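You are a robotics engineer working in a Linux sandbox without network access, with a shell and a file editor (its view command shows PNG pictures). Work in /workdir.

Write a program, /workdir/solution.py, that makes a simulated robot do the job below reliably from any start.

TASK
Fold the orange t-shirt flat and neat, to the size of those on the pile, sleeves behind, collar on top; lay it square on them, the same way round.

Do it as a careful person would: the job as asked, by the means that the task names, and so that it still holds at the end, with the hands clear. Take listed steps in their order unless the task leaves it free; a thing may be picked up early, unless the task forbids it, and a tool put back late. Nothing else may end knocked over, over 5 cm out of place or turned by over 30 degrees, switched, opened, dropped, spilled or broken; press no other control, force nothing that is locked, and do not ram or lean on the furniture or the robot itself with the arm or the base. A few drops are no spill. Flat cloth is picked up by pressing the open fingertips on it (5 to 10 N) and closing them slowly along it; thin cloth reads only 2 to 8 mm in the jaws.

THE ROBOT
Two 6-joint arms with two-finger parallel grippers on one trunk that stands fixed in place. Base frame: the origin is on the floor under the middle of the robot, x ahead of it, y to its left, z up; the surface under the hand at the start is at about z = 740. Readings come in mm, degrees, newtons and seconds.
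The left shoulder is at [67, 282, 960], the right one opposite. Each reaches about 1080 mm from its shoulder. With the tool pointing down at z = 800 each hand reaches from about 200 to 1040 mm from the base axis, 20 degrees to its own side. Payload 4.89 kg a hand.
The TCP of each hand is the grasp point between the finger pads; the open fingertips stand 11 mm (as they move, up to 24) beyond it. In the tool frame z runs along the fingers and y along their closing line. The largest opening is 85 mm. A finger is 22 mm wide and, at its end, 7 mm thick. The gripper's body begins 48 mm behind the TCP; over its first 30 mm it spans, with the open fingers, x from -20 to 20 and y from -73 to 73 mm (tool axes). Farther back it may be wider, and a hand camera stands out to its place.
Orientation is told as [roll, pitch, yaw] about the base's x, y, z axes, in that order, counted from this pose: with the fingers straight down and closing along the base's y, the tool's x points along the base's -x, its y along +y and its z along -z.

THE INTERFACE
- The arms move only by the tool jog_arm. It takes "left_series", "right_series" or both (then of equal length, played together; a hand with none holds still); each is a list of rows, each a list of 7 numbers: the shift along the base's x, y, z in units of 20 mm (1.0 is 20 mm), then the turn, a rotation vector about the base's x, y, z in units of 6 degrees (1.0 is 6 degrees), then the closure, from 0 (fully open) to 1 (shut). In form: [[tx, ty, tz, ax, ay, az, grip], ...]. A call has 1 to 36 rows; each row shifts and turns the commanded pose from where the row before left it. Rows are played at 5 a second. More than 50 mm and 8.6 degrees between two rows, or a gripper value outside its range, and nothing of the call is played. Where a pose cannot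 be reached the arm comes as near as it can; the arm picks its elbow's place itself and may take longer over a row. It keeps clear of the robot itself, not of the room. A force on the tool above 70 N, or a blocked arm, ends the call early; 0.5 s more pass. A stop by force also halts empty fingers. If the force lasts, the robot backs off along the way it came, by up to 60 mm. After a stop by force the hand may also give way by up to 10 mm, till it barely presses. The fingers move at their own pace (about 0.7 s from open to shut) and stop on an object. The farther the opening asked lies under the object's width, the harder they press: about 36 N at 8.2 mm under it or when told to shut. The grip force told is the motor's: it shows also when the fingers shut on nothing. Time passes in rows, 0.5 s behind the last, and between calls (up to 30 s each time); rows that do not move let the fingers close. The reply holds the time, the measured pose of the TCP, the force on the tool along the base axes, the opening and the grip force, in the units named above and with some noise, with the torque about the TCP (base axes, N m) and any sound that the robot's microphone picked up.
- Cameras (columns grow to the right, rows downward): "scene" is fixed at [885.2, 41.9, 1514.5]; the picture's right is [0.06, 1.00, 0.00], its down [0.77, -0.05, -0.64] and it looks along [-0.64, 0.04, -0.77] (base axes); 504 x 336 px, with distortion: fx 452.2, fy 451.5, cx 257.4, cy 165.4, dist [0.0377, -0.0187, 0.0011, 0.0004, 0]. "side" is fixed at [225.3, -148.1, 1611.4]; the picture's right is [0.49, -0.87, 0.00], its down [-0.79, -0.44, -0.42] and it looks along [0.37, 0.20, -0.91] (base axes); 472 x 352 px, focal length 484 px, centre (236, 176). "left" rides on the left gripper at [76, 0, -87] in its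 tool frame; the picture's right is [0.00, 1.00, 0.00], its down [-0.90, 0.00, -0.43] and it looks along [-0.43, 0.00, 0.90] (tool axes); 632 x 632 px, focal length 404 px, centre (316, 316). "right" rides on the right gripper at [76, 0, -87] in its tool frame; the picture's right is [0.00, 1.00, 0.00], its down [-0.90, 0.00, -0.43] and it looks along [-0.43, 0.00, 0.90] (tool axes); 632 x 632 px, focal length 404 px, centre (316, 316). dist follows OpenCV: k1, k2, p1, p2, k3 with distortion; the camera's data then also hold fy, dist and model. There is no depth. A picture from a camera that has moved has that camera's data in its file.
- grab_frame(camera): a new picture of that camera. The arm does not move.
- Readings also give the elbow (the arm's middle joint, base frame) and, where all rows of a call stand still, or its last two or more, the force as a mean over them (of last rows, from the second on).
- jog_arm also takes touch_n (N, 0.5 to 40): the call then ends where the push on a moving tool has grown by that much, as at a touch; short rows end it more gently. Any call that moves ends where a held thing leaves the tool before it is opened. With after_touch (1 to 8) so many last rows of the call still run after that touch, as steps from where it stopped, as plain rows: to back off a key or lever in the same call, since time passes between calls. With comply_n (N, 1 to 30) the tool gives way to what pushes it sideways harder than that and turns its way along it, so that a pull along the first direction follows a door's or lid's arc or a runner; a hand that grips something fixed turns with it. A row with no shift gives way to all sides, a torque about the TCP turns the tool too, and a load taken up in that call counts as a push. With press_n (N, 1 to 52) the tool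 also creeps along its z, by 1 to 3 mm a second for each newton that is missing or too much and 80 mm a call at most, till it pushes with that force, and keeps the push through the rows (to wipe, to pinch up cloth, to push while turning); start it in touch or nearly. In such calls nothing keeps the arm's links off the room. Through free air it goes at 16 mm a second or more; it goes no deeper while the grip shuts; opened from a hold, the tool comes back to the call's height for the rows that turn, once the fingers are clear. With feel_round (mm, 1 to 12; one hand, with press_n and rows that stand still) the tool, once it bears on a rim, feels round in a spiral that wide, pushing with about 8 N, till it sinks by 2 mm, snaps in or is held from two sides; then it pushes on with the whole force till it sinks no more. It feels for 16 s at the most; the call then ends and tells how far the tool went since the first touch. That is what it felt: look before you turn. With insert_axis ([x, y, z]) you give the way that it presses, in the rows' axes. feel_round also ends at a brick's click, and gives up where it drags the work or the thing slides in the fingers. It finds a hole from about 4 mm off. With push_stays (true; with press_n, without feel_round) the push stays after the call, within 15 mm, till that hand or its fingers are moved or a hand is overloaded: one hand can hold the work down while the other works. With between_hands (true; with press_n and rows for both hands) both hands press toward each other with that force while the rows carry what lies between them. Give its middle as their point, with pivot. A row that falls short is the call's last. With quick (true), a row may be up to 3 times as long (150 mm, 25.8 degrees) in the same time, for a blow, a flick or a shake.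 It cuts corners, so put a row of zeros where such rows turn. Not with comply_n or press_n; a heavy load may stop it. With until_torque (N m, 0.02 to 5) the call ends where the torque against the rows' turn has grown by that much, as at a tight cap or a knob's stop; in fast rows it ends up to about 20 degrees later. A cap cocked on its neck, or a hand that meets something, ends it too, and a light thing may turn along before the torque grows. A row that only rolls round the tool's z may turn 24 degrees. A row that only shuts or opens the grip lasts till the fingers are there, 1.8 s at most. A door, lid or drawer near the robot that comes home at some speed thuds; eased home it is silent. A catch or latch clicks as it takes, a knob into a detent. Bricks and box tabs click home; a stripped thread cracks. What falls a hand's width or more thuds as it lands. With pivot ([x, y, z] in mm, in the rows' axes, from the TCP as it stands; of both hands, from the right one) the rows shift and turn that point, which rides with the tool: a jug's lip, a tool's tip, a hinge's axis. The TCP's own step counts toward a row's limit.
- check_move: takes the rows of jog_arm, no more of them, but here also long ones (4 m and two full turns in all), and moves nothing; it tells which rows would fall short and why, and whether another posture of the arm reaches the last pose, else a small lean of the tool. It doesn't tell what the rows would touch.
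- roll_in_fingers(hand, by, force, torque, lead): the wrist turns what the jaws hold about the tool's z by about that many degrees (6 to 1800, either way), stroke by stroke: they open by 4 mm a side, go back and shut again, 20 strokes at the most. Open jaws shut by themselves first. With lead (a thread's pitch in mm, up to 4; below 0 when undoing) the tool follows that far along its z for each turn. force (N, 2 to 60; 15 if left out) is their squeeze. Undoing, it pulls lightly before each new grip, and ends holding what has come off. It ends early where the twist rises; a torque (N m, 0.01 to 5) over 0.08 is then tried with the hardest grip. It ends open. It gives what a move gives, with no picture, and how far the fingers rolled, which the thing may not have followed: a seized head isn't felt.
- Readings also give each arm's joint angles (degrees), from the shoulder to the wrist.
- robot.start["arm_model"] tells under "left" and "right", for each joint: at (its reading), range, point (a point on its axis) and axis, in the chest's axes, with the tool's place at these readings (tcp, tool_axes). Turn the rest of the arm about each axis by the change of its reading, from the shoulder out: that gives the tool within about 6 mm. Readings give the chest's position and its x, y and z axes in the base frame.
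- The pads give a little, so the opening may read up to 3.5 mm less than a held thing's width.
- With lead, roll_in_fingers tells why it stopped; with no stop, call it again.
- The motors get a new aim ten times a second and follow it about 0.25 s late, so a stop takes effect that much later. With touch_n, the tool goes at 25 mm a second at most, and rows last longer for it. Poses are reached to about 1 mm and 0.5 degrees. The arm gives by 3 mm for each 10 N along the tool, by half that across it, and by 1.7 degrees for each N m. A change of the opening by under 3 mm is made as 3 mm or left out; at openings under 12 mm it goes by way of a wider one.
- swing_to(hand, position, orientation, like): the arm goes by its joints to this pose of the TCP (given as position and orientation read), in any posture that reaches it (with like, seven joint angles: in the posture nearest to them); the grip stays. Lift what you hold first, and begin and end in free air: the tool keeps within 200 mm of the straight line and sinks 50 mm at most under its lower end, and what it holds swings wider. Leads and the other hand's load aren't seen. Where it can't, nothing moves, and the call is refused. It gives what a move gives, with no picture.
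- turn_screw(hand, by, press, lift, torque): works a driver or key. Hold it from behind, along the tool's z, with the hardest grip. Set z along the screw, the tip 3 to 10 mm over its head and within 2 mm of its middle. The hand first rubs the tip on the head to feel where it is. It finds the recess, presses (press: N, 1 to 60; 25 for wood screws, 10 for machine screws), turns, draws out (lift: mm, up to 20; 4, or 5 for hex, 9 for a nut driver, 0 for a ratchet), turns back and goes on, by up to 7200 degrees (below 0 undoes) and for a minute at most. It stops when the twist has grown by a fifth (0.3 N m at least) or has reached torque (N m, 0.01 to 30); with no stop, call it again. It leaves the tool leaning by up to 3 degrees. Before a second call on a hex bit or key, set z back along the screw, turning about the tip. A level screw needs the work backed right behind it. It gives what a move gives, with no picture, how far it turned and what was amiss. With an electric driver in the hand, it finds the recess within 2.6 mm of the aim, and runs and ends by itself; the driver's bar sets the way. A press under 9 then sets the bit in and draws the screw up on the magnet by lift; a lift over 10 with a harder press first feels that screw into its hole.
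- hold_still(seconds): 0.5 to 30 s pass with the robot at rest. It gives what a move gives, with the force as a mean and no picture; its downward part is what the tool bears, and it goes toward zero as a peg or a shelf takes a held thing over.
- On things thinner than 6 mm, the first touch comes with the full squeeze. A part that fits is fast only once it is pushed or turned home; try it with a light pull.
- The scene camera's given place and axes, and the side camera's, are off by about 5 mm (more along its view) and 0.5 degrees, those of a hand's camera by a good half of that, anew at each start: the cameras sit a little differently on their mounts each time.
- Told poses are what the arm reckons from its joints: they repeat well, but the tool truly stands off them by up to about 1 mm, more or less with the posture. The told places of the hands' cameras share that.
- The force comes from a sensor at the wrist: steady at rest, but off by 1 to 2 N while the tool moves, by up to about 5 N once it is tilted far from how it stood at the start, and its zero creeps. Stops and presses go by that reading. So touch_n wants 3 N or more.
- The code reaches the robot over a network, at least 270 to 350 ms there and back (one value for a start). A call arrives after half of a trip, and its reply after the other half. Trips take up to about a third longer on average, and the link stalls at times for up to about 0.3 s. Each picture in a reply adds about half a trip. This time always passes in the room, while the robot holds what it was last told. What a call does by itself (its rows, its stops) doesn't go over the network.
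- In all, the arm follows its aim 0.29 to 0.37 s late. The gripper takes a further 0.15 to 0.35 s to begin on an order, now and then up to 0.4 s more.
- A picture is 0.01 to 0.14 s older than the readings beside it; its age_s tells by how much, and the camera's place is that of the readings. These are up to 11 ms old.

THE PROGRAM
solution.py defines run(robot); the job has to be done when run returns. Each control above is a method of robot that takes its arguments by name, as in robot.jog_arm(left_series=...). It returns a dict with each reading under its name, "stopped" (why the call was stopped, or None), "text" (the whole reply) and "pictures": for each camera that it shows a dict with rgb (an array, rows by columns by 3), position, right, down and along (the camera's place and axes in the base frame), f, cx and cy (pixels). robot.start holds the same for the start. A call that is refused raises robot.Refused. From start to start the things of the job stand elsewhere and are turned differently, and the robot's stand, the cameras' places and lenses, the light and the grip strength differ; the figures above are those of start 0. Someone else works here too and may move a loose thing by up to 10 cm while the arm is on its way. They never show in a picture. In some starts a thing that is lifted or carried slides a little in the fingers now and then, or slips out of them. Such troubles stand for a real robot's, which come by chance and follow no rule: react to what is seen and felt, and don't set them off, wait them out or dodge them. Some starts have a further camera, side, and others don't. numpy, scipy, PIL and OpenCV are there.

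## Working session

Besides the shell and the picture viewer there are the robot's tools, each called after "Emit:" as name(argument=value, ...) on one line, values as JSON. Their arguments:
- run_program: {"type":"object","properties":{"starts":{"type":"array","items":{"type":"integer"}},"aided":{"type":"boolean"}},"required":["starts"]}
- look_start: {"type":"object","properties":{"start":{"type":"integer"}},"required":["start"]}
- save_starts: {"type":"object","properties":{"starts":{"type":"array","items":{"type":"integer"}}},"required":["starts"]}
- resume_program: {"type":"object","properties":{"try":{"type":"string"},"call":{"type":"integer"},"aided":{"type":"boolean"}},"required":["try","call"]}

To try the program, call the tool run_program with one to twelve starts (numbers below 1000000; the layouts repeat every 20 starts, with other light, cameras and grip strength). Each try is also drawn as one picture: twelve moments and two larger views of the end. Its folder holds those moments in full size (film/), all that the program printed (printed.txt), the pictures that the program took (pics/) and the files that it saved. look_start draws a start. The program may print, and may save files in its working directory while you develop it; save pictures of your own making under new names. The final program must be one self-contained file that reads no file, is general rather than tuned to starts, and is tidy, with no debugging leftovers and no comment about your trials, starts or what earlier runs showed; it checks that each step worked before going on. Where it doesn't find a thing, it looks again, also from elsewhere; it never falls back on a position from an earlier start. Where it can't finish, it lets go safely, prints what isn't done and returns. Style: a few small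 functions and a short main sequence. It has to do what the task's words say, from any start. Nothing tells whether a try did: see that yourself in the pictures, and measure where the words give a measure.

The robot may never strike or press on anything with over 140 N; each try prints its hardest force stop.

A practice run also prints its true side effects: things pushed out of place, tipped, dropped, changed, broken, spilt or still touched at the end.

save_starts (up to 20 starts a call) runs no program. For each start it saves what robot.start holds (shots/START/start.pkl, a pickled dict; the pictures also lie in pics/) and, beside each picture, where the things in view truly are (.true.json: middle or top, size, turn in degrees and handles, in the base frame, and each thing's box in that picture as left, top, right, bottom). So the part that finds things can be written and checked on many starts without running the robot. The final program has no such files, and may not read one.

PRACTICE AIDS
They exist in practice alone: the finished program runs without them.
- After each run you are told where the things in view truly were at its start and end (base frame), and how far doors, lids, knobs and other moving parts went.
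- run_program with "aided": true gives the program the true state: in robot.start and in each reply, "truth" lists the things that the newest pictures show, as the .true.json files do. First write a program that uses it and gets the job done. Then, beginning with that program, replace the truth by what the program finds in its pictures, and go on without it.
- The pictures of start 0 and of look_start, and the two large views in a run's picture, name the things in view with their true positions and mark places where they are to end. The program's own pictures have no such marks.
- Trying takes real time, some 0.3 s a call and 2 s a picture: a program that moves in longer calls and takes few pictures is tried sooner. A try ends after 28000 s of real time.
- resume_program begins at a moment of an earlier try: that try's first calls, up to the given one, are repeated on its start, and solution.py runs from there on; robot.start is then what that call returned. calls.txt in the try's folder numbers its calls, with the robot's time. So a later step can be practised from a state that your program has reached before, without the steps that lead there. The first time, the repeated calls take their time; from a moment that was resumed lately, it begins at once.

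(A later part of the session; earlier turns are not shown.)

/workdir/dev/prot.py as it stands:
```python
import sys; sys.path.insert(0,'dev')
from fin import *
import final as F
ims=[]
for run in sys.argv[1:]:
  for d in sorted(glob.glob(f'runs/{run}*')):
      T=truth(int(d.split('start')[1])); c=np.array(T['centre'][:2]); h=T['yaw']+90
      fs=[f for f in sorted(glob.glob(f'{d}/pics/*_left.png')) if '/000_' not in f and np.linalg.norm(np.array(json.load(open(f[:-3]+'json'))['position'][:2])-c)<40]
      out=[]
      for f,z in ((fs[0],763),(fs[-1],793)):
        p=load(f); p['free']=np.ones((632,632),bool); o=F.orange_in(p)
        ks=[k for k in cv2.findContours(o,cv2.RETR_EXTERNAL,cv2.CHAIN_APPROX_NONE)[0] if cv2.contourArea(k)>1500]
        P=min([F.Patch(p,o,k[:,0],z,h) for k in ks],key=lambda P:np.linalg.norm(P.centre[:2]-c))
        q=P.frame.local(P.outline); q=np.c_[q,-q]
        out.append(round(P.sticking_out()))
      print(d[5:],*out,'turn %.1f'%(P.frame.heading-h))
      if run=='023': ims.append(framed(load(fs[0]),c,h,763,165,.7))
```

Emit:
run_program(starts=[1221,2342,3464,4585,5606,6729,7850,8972,9093,10114,11235,12356])

```text
start 1221: the program ran to its end; ended at 325 s after 103 calls; force stops 0; side effects: none; picture: runs/039_start1221/film.png
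truly, at the start (base frame, mm): orange t-shirt middle [564.0, 140.0, 742.0], its own corners (two of the hem, then the upper outer ends) [[314.0, -55.0, 742.0], [295.0, 309.0, 743.0], [676.0, 421.0, 743.0], [705.0, -127.0, 743.0]], the middle of its top edge [788.0, 152.0, 742.0], 100% lying open; folded orange t-shirt middle [408.0, 487.0, 771.0], turned -90.0 degrees; folded orange t-shirt middle [417.0, 490.0, 750.0], turned -93.0 degrees; player knob middle [640.0, -205.0, 748.0], turned -90.0 degrees; motor pulley middle [620.0, -265.0, 748.0], turned -90.0 degrees; player knob middle [710.0, -200.0, 748.0], turned -90.0 degrees; idler wheel middle [615.0, -327.0, 746.0], turned -90.0 degrees; single adapter middle [610.0, -400.0, 746.0], turned -90.0 degrees; small platter middle [755.0, -335.0, 746.0], turned -80.0 degrees
truly, at the end (base frame, mm): orange t-shirt middle [402.0, 486.0, 793.0], its own corners (two of the hem, then the upper outer ends) [[523.0, 520.0, 795.0], [521.0, 440.0, 796.0], [425.0, 532.0, 791.0], [388.0, 450.0, 805.0]], the middle of its top edge [513.0, 479.0, 787.0], 27% lying open; motor pulley middle [620.0, -265.0, 748.0], turned -90.0 degrees; idler wheel middle [615.0, -327.0, 746.0], turned -90.0 degrees; player knob middle [640.0, -205.0, 748.0], turned -90.0 degrees; folded orange t-shirt middle [408.0, 487.0, 771.0], turned -90.0 degrees; single adapter middle [610.0, -400.0, 746.0], turned -90.0 degrees; folded orange t-shirt middle [417.0, 490.0, 750.0], turned -93.0 degrees; player knob middle [710.0, -200.0, 748.0], turned -90.0 degrees; small platter middle [755.0, -335.0, 746.0], turned -80.0 degrees

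start 2342: the program ran to its end; ended at 304 s after 98 calls; force stops 0; side effects: none; picture: runs/039_start2342/film.png
truly, at the start (base frame, mm): orange t-shirt middle [514.0, 40.0, 742.0], its own corners (two of the hem, then the upper outer ends) [[264.0, -155.0, 742.0], [245.0, 209.0, 743.0], [626.0, 321.0, 743.0], [655.0, -227.0, 743.0]], the middle of its top edge [738.0, 52.0, 742.0], 100% lying open; folded orange t-shirt middle [428.0, 422.0, 771.0], turned -87.0 degrees; folded orange t-shirt middle [438.0, 428.0, 750.0], turned -90.0 degrees; player knob middle [590.0, -305.0, 748.0], turned -90.0 degrees; player knob middle [660.0, -300.0, 748.0], turned -90.0 degrees; motor pulley middle [570.0, -365.0, 748.0], turned -90.0 degrees; idler wheel middle [565.0, -427.0, 746.0], turned -90.0 degrees; small platter middle [705.0, -435.0, 746.0], turned -80.0 degrees; single adapter middle [560.0, -500.0, 746.0], turned -90.0 degrees
truly, at the end (base frame, mm): orange t-shirt middle [418.0, 421.0, 793.0], its own corners (two of the hem, then the upper outer ends) [[529.0, 458.0, 801.0], [545.0, 373.0, 794.0], [441.0, 460.0, 787.0], [403.0, 378.0, 798.0]], the middle of its top edge [521.0, 425.0, 787.0], 29% lying open; folded orange t-shirt middle [428.0, 422.0, 771.0], turned -87.0 degrees; player knob middle [590.0, -305.0, 748.0], turned -90.0 degrees; motor pulley middle [570.0, -365.0, 748.0], turned -90.0 degrees; folded orange t-shirt middle [438.0, 428.0, 750.0], turned -90.0 degrees; idler wheel middle [565.0, -427.0, 746.0], turned -90.0 degrees; player knob middle [660.0, -300.0, 748.0], turned -90.0 degrees; single adapter middle [560.0, -500.0, 746.0], turned -90.0 degrees; small platter middle [705.0, -435.0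, 746.0], turned -80.0 degrees

start 3464: the program ran to its end; ended at 307 s after 95 calls; force stops 0; side effects: none; picture: runs/039_start3464/film.png
truly, at the start (base frame, mm): orange t-shirt middle [514.0, 40.0, 742.0], its own corners (two of the hem, then the upper outer ends) [[264.0, -155.0, 742.0], [245.0, 209.0, 743.0], [626.0, 321.0, 743.0], [655.0, -227.0, 743.0]], the middle of its top edge [738.0, 52.0, 742.0], 100% lying open; player knob middle [590.0, -305.0, 748.0], turned -90.0 degrees; player knob middle [660.0, -300.0, 748.0], turned -90.0 degrees; motor pulley middle [570.0, -365.0, 748.0], turned -90.0 degrees; idler wheel middle [565.0, -427.0, 746.0], turned -90.0 degrees; small platter middle [705.0, -435.0, 746.0], turned -80.0 degrees; folded orange t-shirt middle [390.0, 402.0, 771.0], turned -78.0 degrees; single adapter middle [560.0, -500.0, 746.0], turned -90.0 degrees; folded orange t-shirt middle [401.0, 414.0, 750.0], turned -81.0 degrees
truly, at the end (base frame, mm): orange t-shirt middle [372.0, 400.0, 793.0], its own corners (two of the hem, then the upper outer ends) [[484.0, 459.0, 792.0], [501.0, 367.0, 795.0], [391.0, 444.0, 787.0], [370.0, 361.0, 791.0]], the middle of its top edge [481.0, 419.0, 787.0], 29% lying open; folded orange t-shirt middle [390.0, 402.0, 771.0], turned -78.0 degrees; player knob middle [590.0, -305.0, 748.0], turned -90.0 degrees; folded orange t-shirt middle [401.0, 414.0, 750.0], turned -81.0 degrees; motor pulley middle [570.0, -365.0, 748.0], turned -90.0 degrees; idler wheel middle [565.0, -427.0, 746.0], turned -90.0 degrees; player knob middle [660.0, -300.0, 748.0], turned -90.0 degrees; single adapter middle [560.0, -500.0, 746.0], turned -90.0 degrees; small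 platter middle [705.0, -435.0, 746.0], turned -80.0 degrees

start 4585: the program ran to its end; ended at 320 s after 99 calls; force stops 0; side effects: none; picture: runs/039_start4585/film.png
truly, at the start (base frame, mm): orange t-shirt middle [564.0, 40.0, 742.0], its own corners (two of the hem, then the upper outer ends) [[314.0, -155.0, 742.0], [295.0, 209.0, 743.0], [676.0, 321.0, 743.0], [705.0, -227.0, 743.0]], the middle of its top edge [788.0, 52.0, 742.0], 100% lying open; player knob middle [640.0, -305.0, 748.0], turned -90.0 degrees; player knob middle [710.0, -300.0, 748.0], turned -90.0 degrees; motor pulley middle [620.0, -365.0, 748.0], turned -90.0 degrees; folded orange t-shirt middle [408.0, 360.0, 771.0], turned -92.0 degrees; idler wheel middle [615.0, -427.0, 746.0], turned -90.0 degrees; folded orange t-shirt middle [417.0, 362.0, 750.0], turned -94.0 degrees; small platter middle [755.0, -435.0, 746.0], turned -80.0 degrees; single adapter middle [610.0, -500.0, 746.0], turned -90.0 degrees
truly, at the end (base frame, mm): orange t-shirt middle [402.0, 360.0, 792.0], its own corners (two of the hem, then the upper outer ends) [[512.0, 386.0, 791.0], [521.0, 312.0, 797.0], [425.0, 406.0, 797.0], [391.0, 323.0, 795.0]], the middle of its top edge [512.0, 349.0, 787.0], 28% lying open; folded orange t-shirt middle [408.0, 360.0, 771.0], turned -92.0 degrees; folded orange t-shirt middle [417.0, 362.0, 750.0], turned -94.0 degrees; player knob middle [640.0, -305.0, 748.0], turned -90.0 degrees; motor pulley middle [620.0, -365.0, 748.0], turned -90.0 degrees; idler wheel middle [615.0, -427.0, 746.0], turned -90.0 degrees; player knob middle [710.0, -300.0, 748.0], turned -90.0 degrees; single adapter middle [610.0, -500.0, 746.0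], turned -90.0 degrees; small platter middle [755.0, -435.0, 746.0], turned -80.0 degrees

start 5606: the program ran to its end; ended at 291 s after 92 calls; force stops 0; side effects: none; picture: runs/039_start5606/film.png
truly, at the start (base frame, mm): orange t-shirt middle [514.0, 40.0, 742.0], its own corners (two of the hem, then the upper outer ends) [[264.0, -155.0, 742.0], [245.0, 209.0, 743.0], [626.0, 321.0, 743.0], [655.0, -227.0, 743.0]], the middle of its top edge [738.0, 52.0, 742.0], 100% lying open; player knob middle [590.0, -305.0, 748.0], turned -90.0 degrees; player knob middle [660.0, -300.0, 748.0], turned -90.0 degrees; motor pulley middle [570.0, -365.0, 748.0], turned -90.0 degrees; idler wheel middle [565.0, -427.0, 746.0], turned -90.0 degrees; folded orange t-shirt middle [362.0, 366.0, 771.0], turned -85.0 degrees; folded orange t-shirt middle [374.0, 374.0, 750.0], turned -88.0 degrees; small platter middle [705.0, -435.0, 746.0], turned -80.0 degrees; single adapter middle [560.0, -500.0, 746.0], turned -90.0 degrees
truly, at the end (base frame, mm): orange t-shirt middle [353.0, 366.0, 793.0], its own corners (two of the hem, then the upper outer ends) [[461.0, 408.0, 798.0], [476.0, 321.0, 792.0], [375.0, 405.0, 788.0], [346.0, 327.0, 792.0]], the middle of its top edge [458.0, 380.0, 787.0], 28% lying open; folded orange t-shirt middle [362.0, 366.0, 771.0], turned -85.0 degrees; folded orange t-shirt middle [374.0, 374.0, 750.0], turned -88.0 degrees; player knob middle [590.0, -305.0, 748.0], turned -90.0 degrees; motor pulley middle [570.0, -365.0, 748.0], turned -90.0 degrees; idler wheel middle [565.0, -427.0, 746.0], turned -90.0 degrees; player knob middle [660.0, -300.0, 748.0], turned -90.0 degrees; single adapter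 middle [560.0, -500.0, 746.0], turned -90.0 degrees; small platter middle [705.0, -435.0, 746.0], turned -80.0 degrees

start 6729: the program ran to its end; ended at 307 s after 95 calls; force stops 0; side effects: none; picture: runs/039_start6729/film.png
truly, at the start (base frame, mm): orange t-shirt middle [514.0, 40.0, 742.0], its own corners (two of the hem, then the upper outer ends) [[264.0, -155.0, 742.0], [245.0, 209.0, 743.0], [626.0, 321.0, 743.0], [655.0, -227.0, 743.0]], the middle of its top edge [738.0, 52.0, 742.0], 100% lying open; player knob middle [590.0, -305.0, 748.0], turned -90.0 degrees; player knob middle [660.0, -300.0, 748.0], turned -90.0 degrees; motor pulley middle [570.0, -365.0, 748.0], turned -90.0 degrees; idler wheel middle [565.0, -427.0, 746.0], turned -90.0 degrees; folded orange t-shirt middle [364.0, 390.0, 771.0], turned -90.0 degrees; folded orange t-shirt middle [373.0, 393.0, 750.0], turned -92.0 degrees; small platter middle [705.0, -435.0, 746.0], turned -80.0 degrees
truly, at the end (base frame, mm): orange t-shirt middle [351.0, 394.0, 793.0], its own corners (two of the hem, then the upper outer ends) [[468.0, 427.0, 798.0], [468.0, 338.0, 793.0], [370.0, 430.0, 787.0], [340.0, 355.0, 800.0]], the middle of its top edge [461.0, 393.0, 787.0], 29% lying open; folded orange t-shirt middle [364.0, 390.0, 771.0], turned -90.0 degrees; player knob middle [590.0, -305.0, 748.0], turned -90.0 degrees; folded orange t-shirt middle [373.0, 393.0, 750.0], turned -92.0 degrees; motor pulley middle [570.0, -365.0, 748.0], turned -90.0 degrees; idler wheel middle [565.0, -427.0, 746.0], turned -90.0 degrees; player knob middle [660.0, -300.0, 748.0], turned -90.0 degrees; single adapter middle [560.0, -500.0, 746.0], turned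 -90.0 degrees; small platter middle [705.0, -435.0, 746.0], turned -80.0 degrees

start 7850: the program ran to its end; ended at 309 s after 98 calls; force stops 0; side effects: none; picture: runs/039_start7850/film.png
truly, at the start (base frame, mm): orange t-shirt middle [514.0, 40.0, 742.0], its own corners (two of the hem, then the upper outer ends) [[264.0, -155.0, 742.0], [245.0, 209.0, 743.0], [626.0, 321.0, 743.0], [655.0, -227.0, 743.0]], the middle of its top edge [738.0, 52.0, 742.0], 100% lying open; player knob middle [660.0, -300.0, 748.0], turned -90.0 degrees; player knob middle [590.0, -305.0, 748.0], turned -90.0 degrees; motor pulley middle [570.0, -365.0, 748.0], turned -90.0 degrees; folded orange t-shirt middle [379.0, 393.0, 771.0], turned -85.0 degrees; folded orange t-shirt middle [391.0, 401.0, 750.0], turned -88.0 degrees; idler wheel middle [565.0, -427.0, 746.0], turned -90.0 degrees; small platter middle [705.0, -435.0, 746.0], turned -80.0 degrees; single adapter middle [560.0, -500.0, 746.0], turned -90.0 degrees
truly, at the end (base frame, mm): orange t-shirt middle [362.0, 391.0, 793.0], its own corners (two of the hem, then the upper outer ends) [[485.0, 438.0, 794.0], [493.0, 355.0, 799.0], [378.0, 438.0, 791.0], [362.0, 346.0, 800.0]], the middle of its top edge [471.0, 404.0, 787.0], 28% lying open; folded orange t-shirt middle [379.0, 393.0, 771.0], turned -85.0 degrees; player knob middle [590.0, -305.0, 748.0], turned -90.0 degrees; folded orange t-shirt middle [391.0, 401.0, 750.0], turned -88.0 degrees; motor pulley middle [570.0, -365.0, 748.0], turned -90.0 degrees; idler wheel middle [565.0, -427.0, 746.0], turned -90.0 degrees; player knob middle [660.0, -300.0, 748.0], turned -90.0 degrees; single adapter middle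 [560.0, -500.0, 746.0], turned -90.0 degrees; small platter middle [705.0, -435.0, 746.0], turned -80.0 degrees

start 8972: the program ran to its end; ended at 327 s after 102 calls; force stops 0; side effects: none; picture: runs/039_start8972/film.png
truly, at the start (base frame, mm): orange t-shirt middle [564.0, 40.0, 742.0], its own corners (two of the hem, then the upper outer ends) [[314.0, -155.0, 742.0], [295.0, 209.0, 743.0], [676.0, 321.0, 743.0], [705.0, -227.0, 743.0]], the middle of its top edge [788.0, 52.0, 742.0], 100% lying open; player knob middle [640.0, -305.0, 748.0], turned -90.0 degrees; folded orange t-shirt middle [419.0, 415.0, 771.0], turned -95.0 degrees; player knob middle [710.0, -300.0, 748.0], turned -90.0 degrees; folded orange t-shirt middle [428.0, 413.0, 750.0], turned -98.0 degrees; motor pulley middle [620.0, -365.0, 748.0], turned -90.0 degrees; idler wheel middle [615.0, -427.0, 746.0], turned -90.0 degrees; small platter middle [755.0, -435.0, 746.0], turned -80.0 degrees
truly, at the end (base frame, mm): orange t-shirt middle [415.0, 412.0, 794.0], its own corners (two of the hem, then the upper outer ends) [[533.0, 440.0, 792.0], [534.0, 358.0, 797.0], [442.0, 451.0, 789.0], [393.0, 381.0, 793.0]], the middle of its top edge [522.0, 406.0, 788.0], 27% lying open; folded orange t-shirt middle [419.0, 415.0, 771.0], turned -95.0 degrees; folded orange t-shirt middle [428.0, 413.0, 750.0], turned -98.0 degrees; player knob middle [640.0, -305.0, 748.0], turned -90.0 degrees; motor pulley middle [620.0, -365.0, 748.0], turned -90.0 degrees; idler wheel middle [615.0, -427.0, 746.0], turned -90.0 degrees; player knob middle [710.0, -300.0, 748.0], turned -90.0 degrees; single adapter middle [610.0, -500.0, 746.0], turned -90.0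 degrees; small platter middle [755.0, -435.0, 746.0], turned -80.0 degrees

start 9093: the program ran to its end; ended at 324 s after 103 calls; force stops 0; side effects: none; picture: runs/039_start9093/film.png
truly, at the start (base frame, mm): orange t-shirt middle [514.0, 90.0, 742.0], its own corners (two of the hem, then the upper outer ends) [[264.0, -105.0, 742.0], [245.0, 259.0, 743.0], [626.0, 371.0, 743.0], [655.0, -177.0, 743.0]], the middle of its top edge [738.0, 102.0, 742.0], 100% lying open; player knob middle [590.0, -255.0, 748.0], turned -90.0 degrees; player knob middle [660.0, -250.0, 748.0], turned -90.0 degrees; folded orange t-shirt middle [365.0, 470.0, 771.0], turned -87.0 degrees; motor pulley middle [570.0, -315.0, 748.0], turned -90.0 degrees; folded orange t-shirt middle [375.0, 476.0, 750.0], turned -90.0 degrees; idler wheel middle [565.0, -377.0, 746.0], turned -90.0 degrees; small platter middle [705.0, -385.0, 746.0], turned -80.0 degrees; single adapter middle [560.0, -450.0, 746.0], turned -90.0 degrees
truly, at the end (base frame, mm): orange t-shirt middle [353.0, 468.0, 793.0], its own corners (two of the hem, then the upper outer ends) [[462.0, 507.0, 791.0], [474.0, 436.0, 798.0], [375.0, 515.0, 790.0], [337.0, 433.0, 796.0]], the middle of its top edge [458.0, 476.0, 787.0], 27% lying open; motor pulley middle [570.0, -315.0, 748.0], turned -90.0 degrees; player knob middle [590.0, -255.0, 748.0], turned -90.0 degrees; idler wheel middle [565.0, -377.0, 746.0], turned -90.0 degrees; folded orange t-shirt middle [365.0, 470.0, 771.0], turned -87.0 degrees; player knob middle [660.0, -250.0, 748.0], turned -90.0 degrees; single adapter middle [560.0, -450.0, 746.0], turned -90.0 degrees; folded orange t-shirt middle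 [375.0, 476.0, 750.0], turned -90.0 degrees; small platter middle [705.0, -385.0, 746.0], turned -80.0 degrees

start 10114: the program ran to its end; ended at 299 s after 93 calls; force stops 0; side effects: none; picture: runs/039_start10114/film.png
truly, at the start (base frame, mm): orange t-shirt middle [514.0, 40.0, 742.0], its own corners (two of the hem, then the upper outer ends) [[264.0, -155.0, 742.0], [245.0, 209.0, 743.0], [626.0, 321.0, 743.0], [655.0, -227.0, 743.0]], the middle of its top edge [738.0, 52.0, 742.0], 100% lying open; player knob middle [590.0, -305.0, 748.0], turned -90.0 degrees; folded orange t-shirt middle [368.0, 379.0, 771.0], turned -82.0 degrees; motor pulley middle [570.0, -365.0, 748.0], turned -90.0 degrees; folded orange t-shirt middle [379.0, 389.0, 750.0], turned -85.0 degrees; player knob middle [660.0, -300.0, 748.0], turned -90.0 degrees; idler wheel middle [565.0, -427.0, 746.0], turned -90.0 degrees; single adapter middle [560.0, -500.0, 746.0], turned -90.0 degrees; small platter middle [705.0, -435.0, 746.0], turned -80.0 degrees
truly, at the end (base frame, mm): orange t-shirt middle [359.0, 378.0, 792.0], its own corners (two of the hem, then the upper outer ends) [[476.0, 434.0, 795.0], [489.0, 339.0, 798.0], [386.0, 417.0, 790.0], [359.0, 333.0, 797.0]], the middle of its top edge [469.0, 395.0, 787.0], 29% lying open; folded orange t-shirt middle [368.0, 379.0, 771.0], turned -82.0 degrees; folded orange t-shirt middle [379.0, 389.0, 750.0], turned -85.0 degrees; player knob middle [590.0, -305.0, 748.0], turned -90.0 degrees; motor pulley middle [570.0, -365.0, 748.0], turned -90.0 degrees; idler wheel middle [565.0, -427.0, 746.0], turned -90.0 degrees; player knob middle [660.0, -300.0, 748.0], turned -90.0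 degrees; single adapter middle [560.0, -500.0, 746.0], turned -90.0 degrees; small platter middle [705.0, -435.0, 746.0], turned -80.0 degrees

start 11235: the program ran to its end; ended at 303 s after 95 calls; force stops 0; side effects: none; picture: runs/039_start11235/film.png
truly, at the start (base frame, mm): orange t-shirt middle [514.0, 40.0, 742.0], its own corners (two of the hem, then the upper outer ends) [[264.0, -155.0, 742.0], [245.0, 209.0, 743.0], [626.0, 321.0, 743.0], [655.0, -227.0, 743.0]], the middle of its top edge [738.0, 52.0, 742.0], 100% lying open; player knob middle [590.0, -305.0, 748.0], turned -90.0 degrees; player knob middle [660.0, -300.0, 748.0], turned -90.0 degrees; motor pulley middle [570.0, -365.0, 748.0], turned -90.0 degrees; idler wheel middle [565.0, -427.0, 746.0], turned -90.0 degrees; folded orange t-shirt middle [399.0, 402.0, 771.0], turned -87.0 degrees; folded orange t-shirt middle [409.0, 408.0, 750.0], turned -90.0 degrees; small platter middle [705.0, -435.0, 746.0], turned -80.0 degrees; single adapter middle [560.0, -500.0, 746.0], turned -90.0 degrees
truly, at the end (base frame, mm): orange t-shirt middle [397.0, 400.0, 794.0], its own corners (two of the hem, then the upper outer ends) [[510.0, 444.0, 796.0], [521.0, 367.0, 795.0], [421.0, 442.0, 789.0], [378.0, 370.0, 802.0]], the middle of its top edge [508.0, 410.0, 789.0], 27% lying open; folded orange t-shirt middle [399.0, 402.0, 771.0], turned -87.0 degrees; player knob middle [590.0, -305.0, 748.0], turned -90.0 degrees; motor pulley middle [570.0, -365.0, 748.0], turned -90.0 degrees; idler wheel middle [565.0, -427.0, 746.0], turned -90.0 degrees; player knob middle [660.0, -300.0, 748.0], turned -90.0 degrees; single adapter middle [560.0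, -500.0, 746.0], turned -90.0 degrees; small platter middle [705.0, -435.0, 746.0], turned -80.0 degrees

start 12356: the program ran to its end; ended at 298 s after 95 calls; force stops 0; side effects: none; picture: runs/039_start12356/film.png
truly, at the start (base frame, mm): orange t-shirt middle [514.0, 40.0, 742.0], its own corners (two of the hem, then the upper outer ends) [[264.0, -155.0, 742.0], [245.0, 209.0, 743.0], [626.0, 321.0, 743.0], [655.0, -227.0, 743.0]], the middle of its top edge [738.0, 52.0, 742.0], 100% lying open; player knob middle [590.0, -305.0, 748.0], turned -90.0 degrees; player knob middle [660.0, -300.0, 748.0], turned -90.0 degrees; motor pulley middle [570.0, -365.0, 748.0], turned -90.0 degrees; idler wheel middle [565.0, -427.0, 746.0], turned -90.0 degrees; folded orange t-shirt middle [389.0, 411.0, 771.0], turned -94.0 degrees; folded orange t-shirt middle [399.0, 410.0, 750.0], turned -97.0 degrees; small platter middle [705.0, -435.0, 746.0], turned -80.0 degrees; single adapter middle [560.0, -500.0, 746.0], turned -90.0 degrees
truly, at the end (base frame, mm): orange t-shirt middle [378.0, 412.0, 793.0], its own corners (two of the hem, then the upper outer ends) [[501.0, 440.0, 792.0], [494.0, 354.0, 794.0], [403.0, 441.0, 787.0], [356.0, 376.0, 790.0]], the middle of its top edge [494.0, 409.0, 788.0], 28% lying open; folded orange t-shirt middle [389.0, 411.0, 771.0], turned -94.0 degrees; player knob middle [590.0, -305.0, 748.0], turned -90.0 degrees; motor pulley middle [570.0, -365.0, 748.0], turned -90.0 degrees; folded orange t-shirt middle [399.0, 410.0, 750.0], turned -97.0 degrees; idler wheel middle [565.0, -427.0, 746.0], turned -90.0 degrees; player knob middle [660.0, -300.0, 748.0], turned -90.0 degrees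; single adapter middle [560.0, -500.0, 746.0], turned -90.0 degrees; small platter middle [705.0, -435.0, 746.0], turned -80.0 degrees
```

```bash
cd /workdir; python3 dev/fin.py 039 4 0.9; python3 dev/prot.py 039; cmp solution.py dev/final.py && echo same
```

```text
039_start10114 size 243 x 221 edges beyond pile: fold 0 collar -1 right 0 left 6
039_start11235 size 243 x 222 edges beyond pile: fold -10 collar 9 right 6 left 1
039_start1221 size 243 x 217 edges beyond pile: fold -4 collar 3 right 0 left 2
039_start12356 size 245 x 223 edges beyond pile: fold 1 collar -0 right 3 left 5
039_start2342 size 249 x 224 edges beyond pile: fold 1 collar 4 right 4 left 5
039_start3464 size 242 x 226 edges beyond pile: fold 6 collar -8 right 5 left 6
039_start4585 size 244 x 223 edges beyond pile: fold -3 collar 2 right 2 left 6
039_start5606 size 242 x 223 edges beyond pile: fold -2 collar -0 right 3 left 5
039_start6729 size 248 x 224 edges beyond pile: fold 7 collar -4 right -2 left 11
039_start7850 size 245 x 219 edges beyond pile: fold 6 collar -6 right 3 left 1
039_start8972 size 239 x 219 edges beyond pile: fold -7 collar 2 right 3 left 1
039_start9093 size 244 x 218 edges beyond pile: fold 1 collar -1 right 4 left -1
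039_start10114 5 4 turn -1.2
039_start11235 5 8 turn 1.5
039_start1221 5 9 turn -1.8
039_start12356 5 11 turn -1.0
039_start2342 4 5 turn -2.2
039_start3464 5 5 turn -2.0
039_start4585 5 8 turn -1.0
039_start5606 5 8 turn -0.8
039_start6729 5 8 turn -3.0
039_start7850 4 4 turn -1.0
039_start8972 5 3 turn 0.8
039_start9093 5 7 turn 1.2
same
```

View /workdir/pics/m.png

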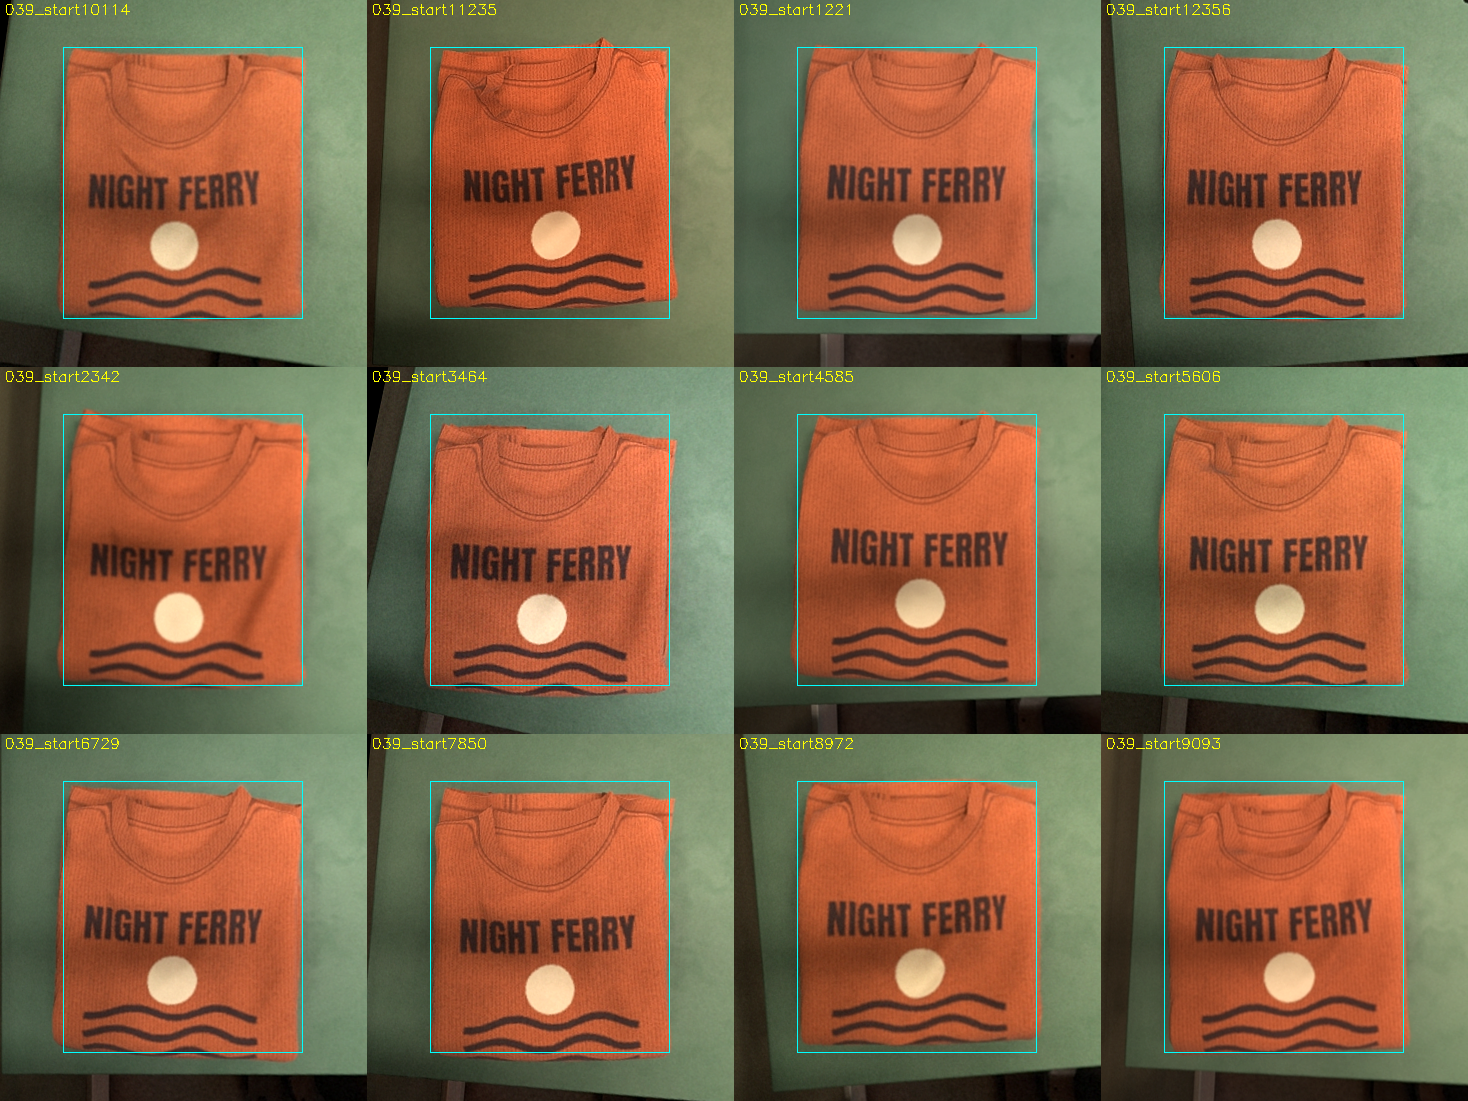

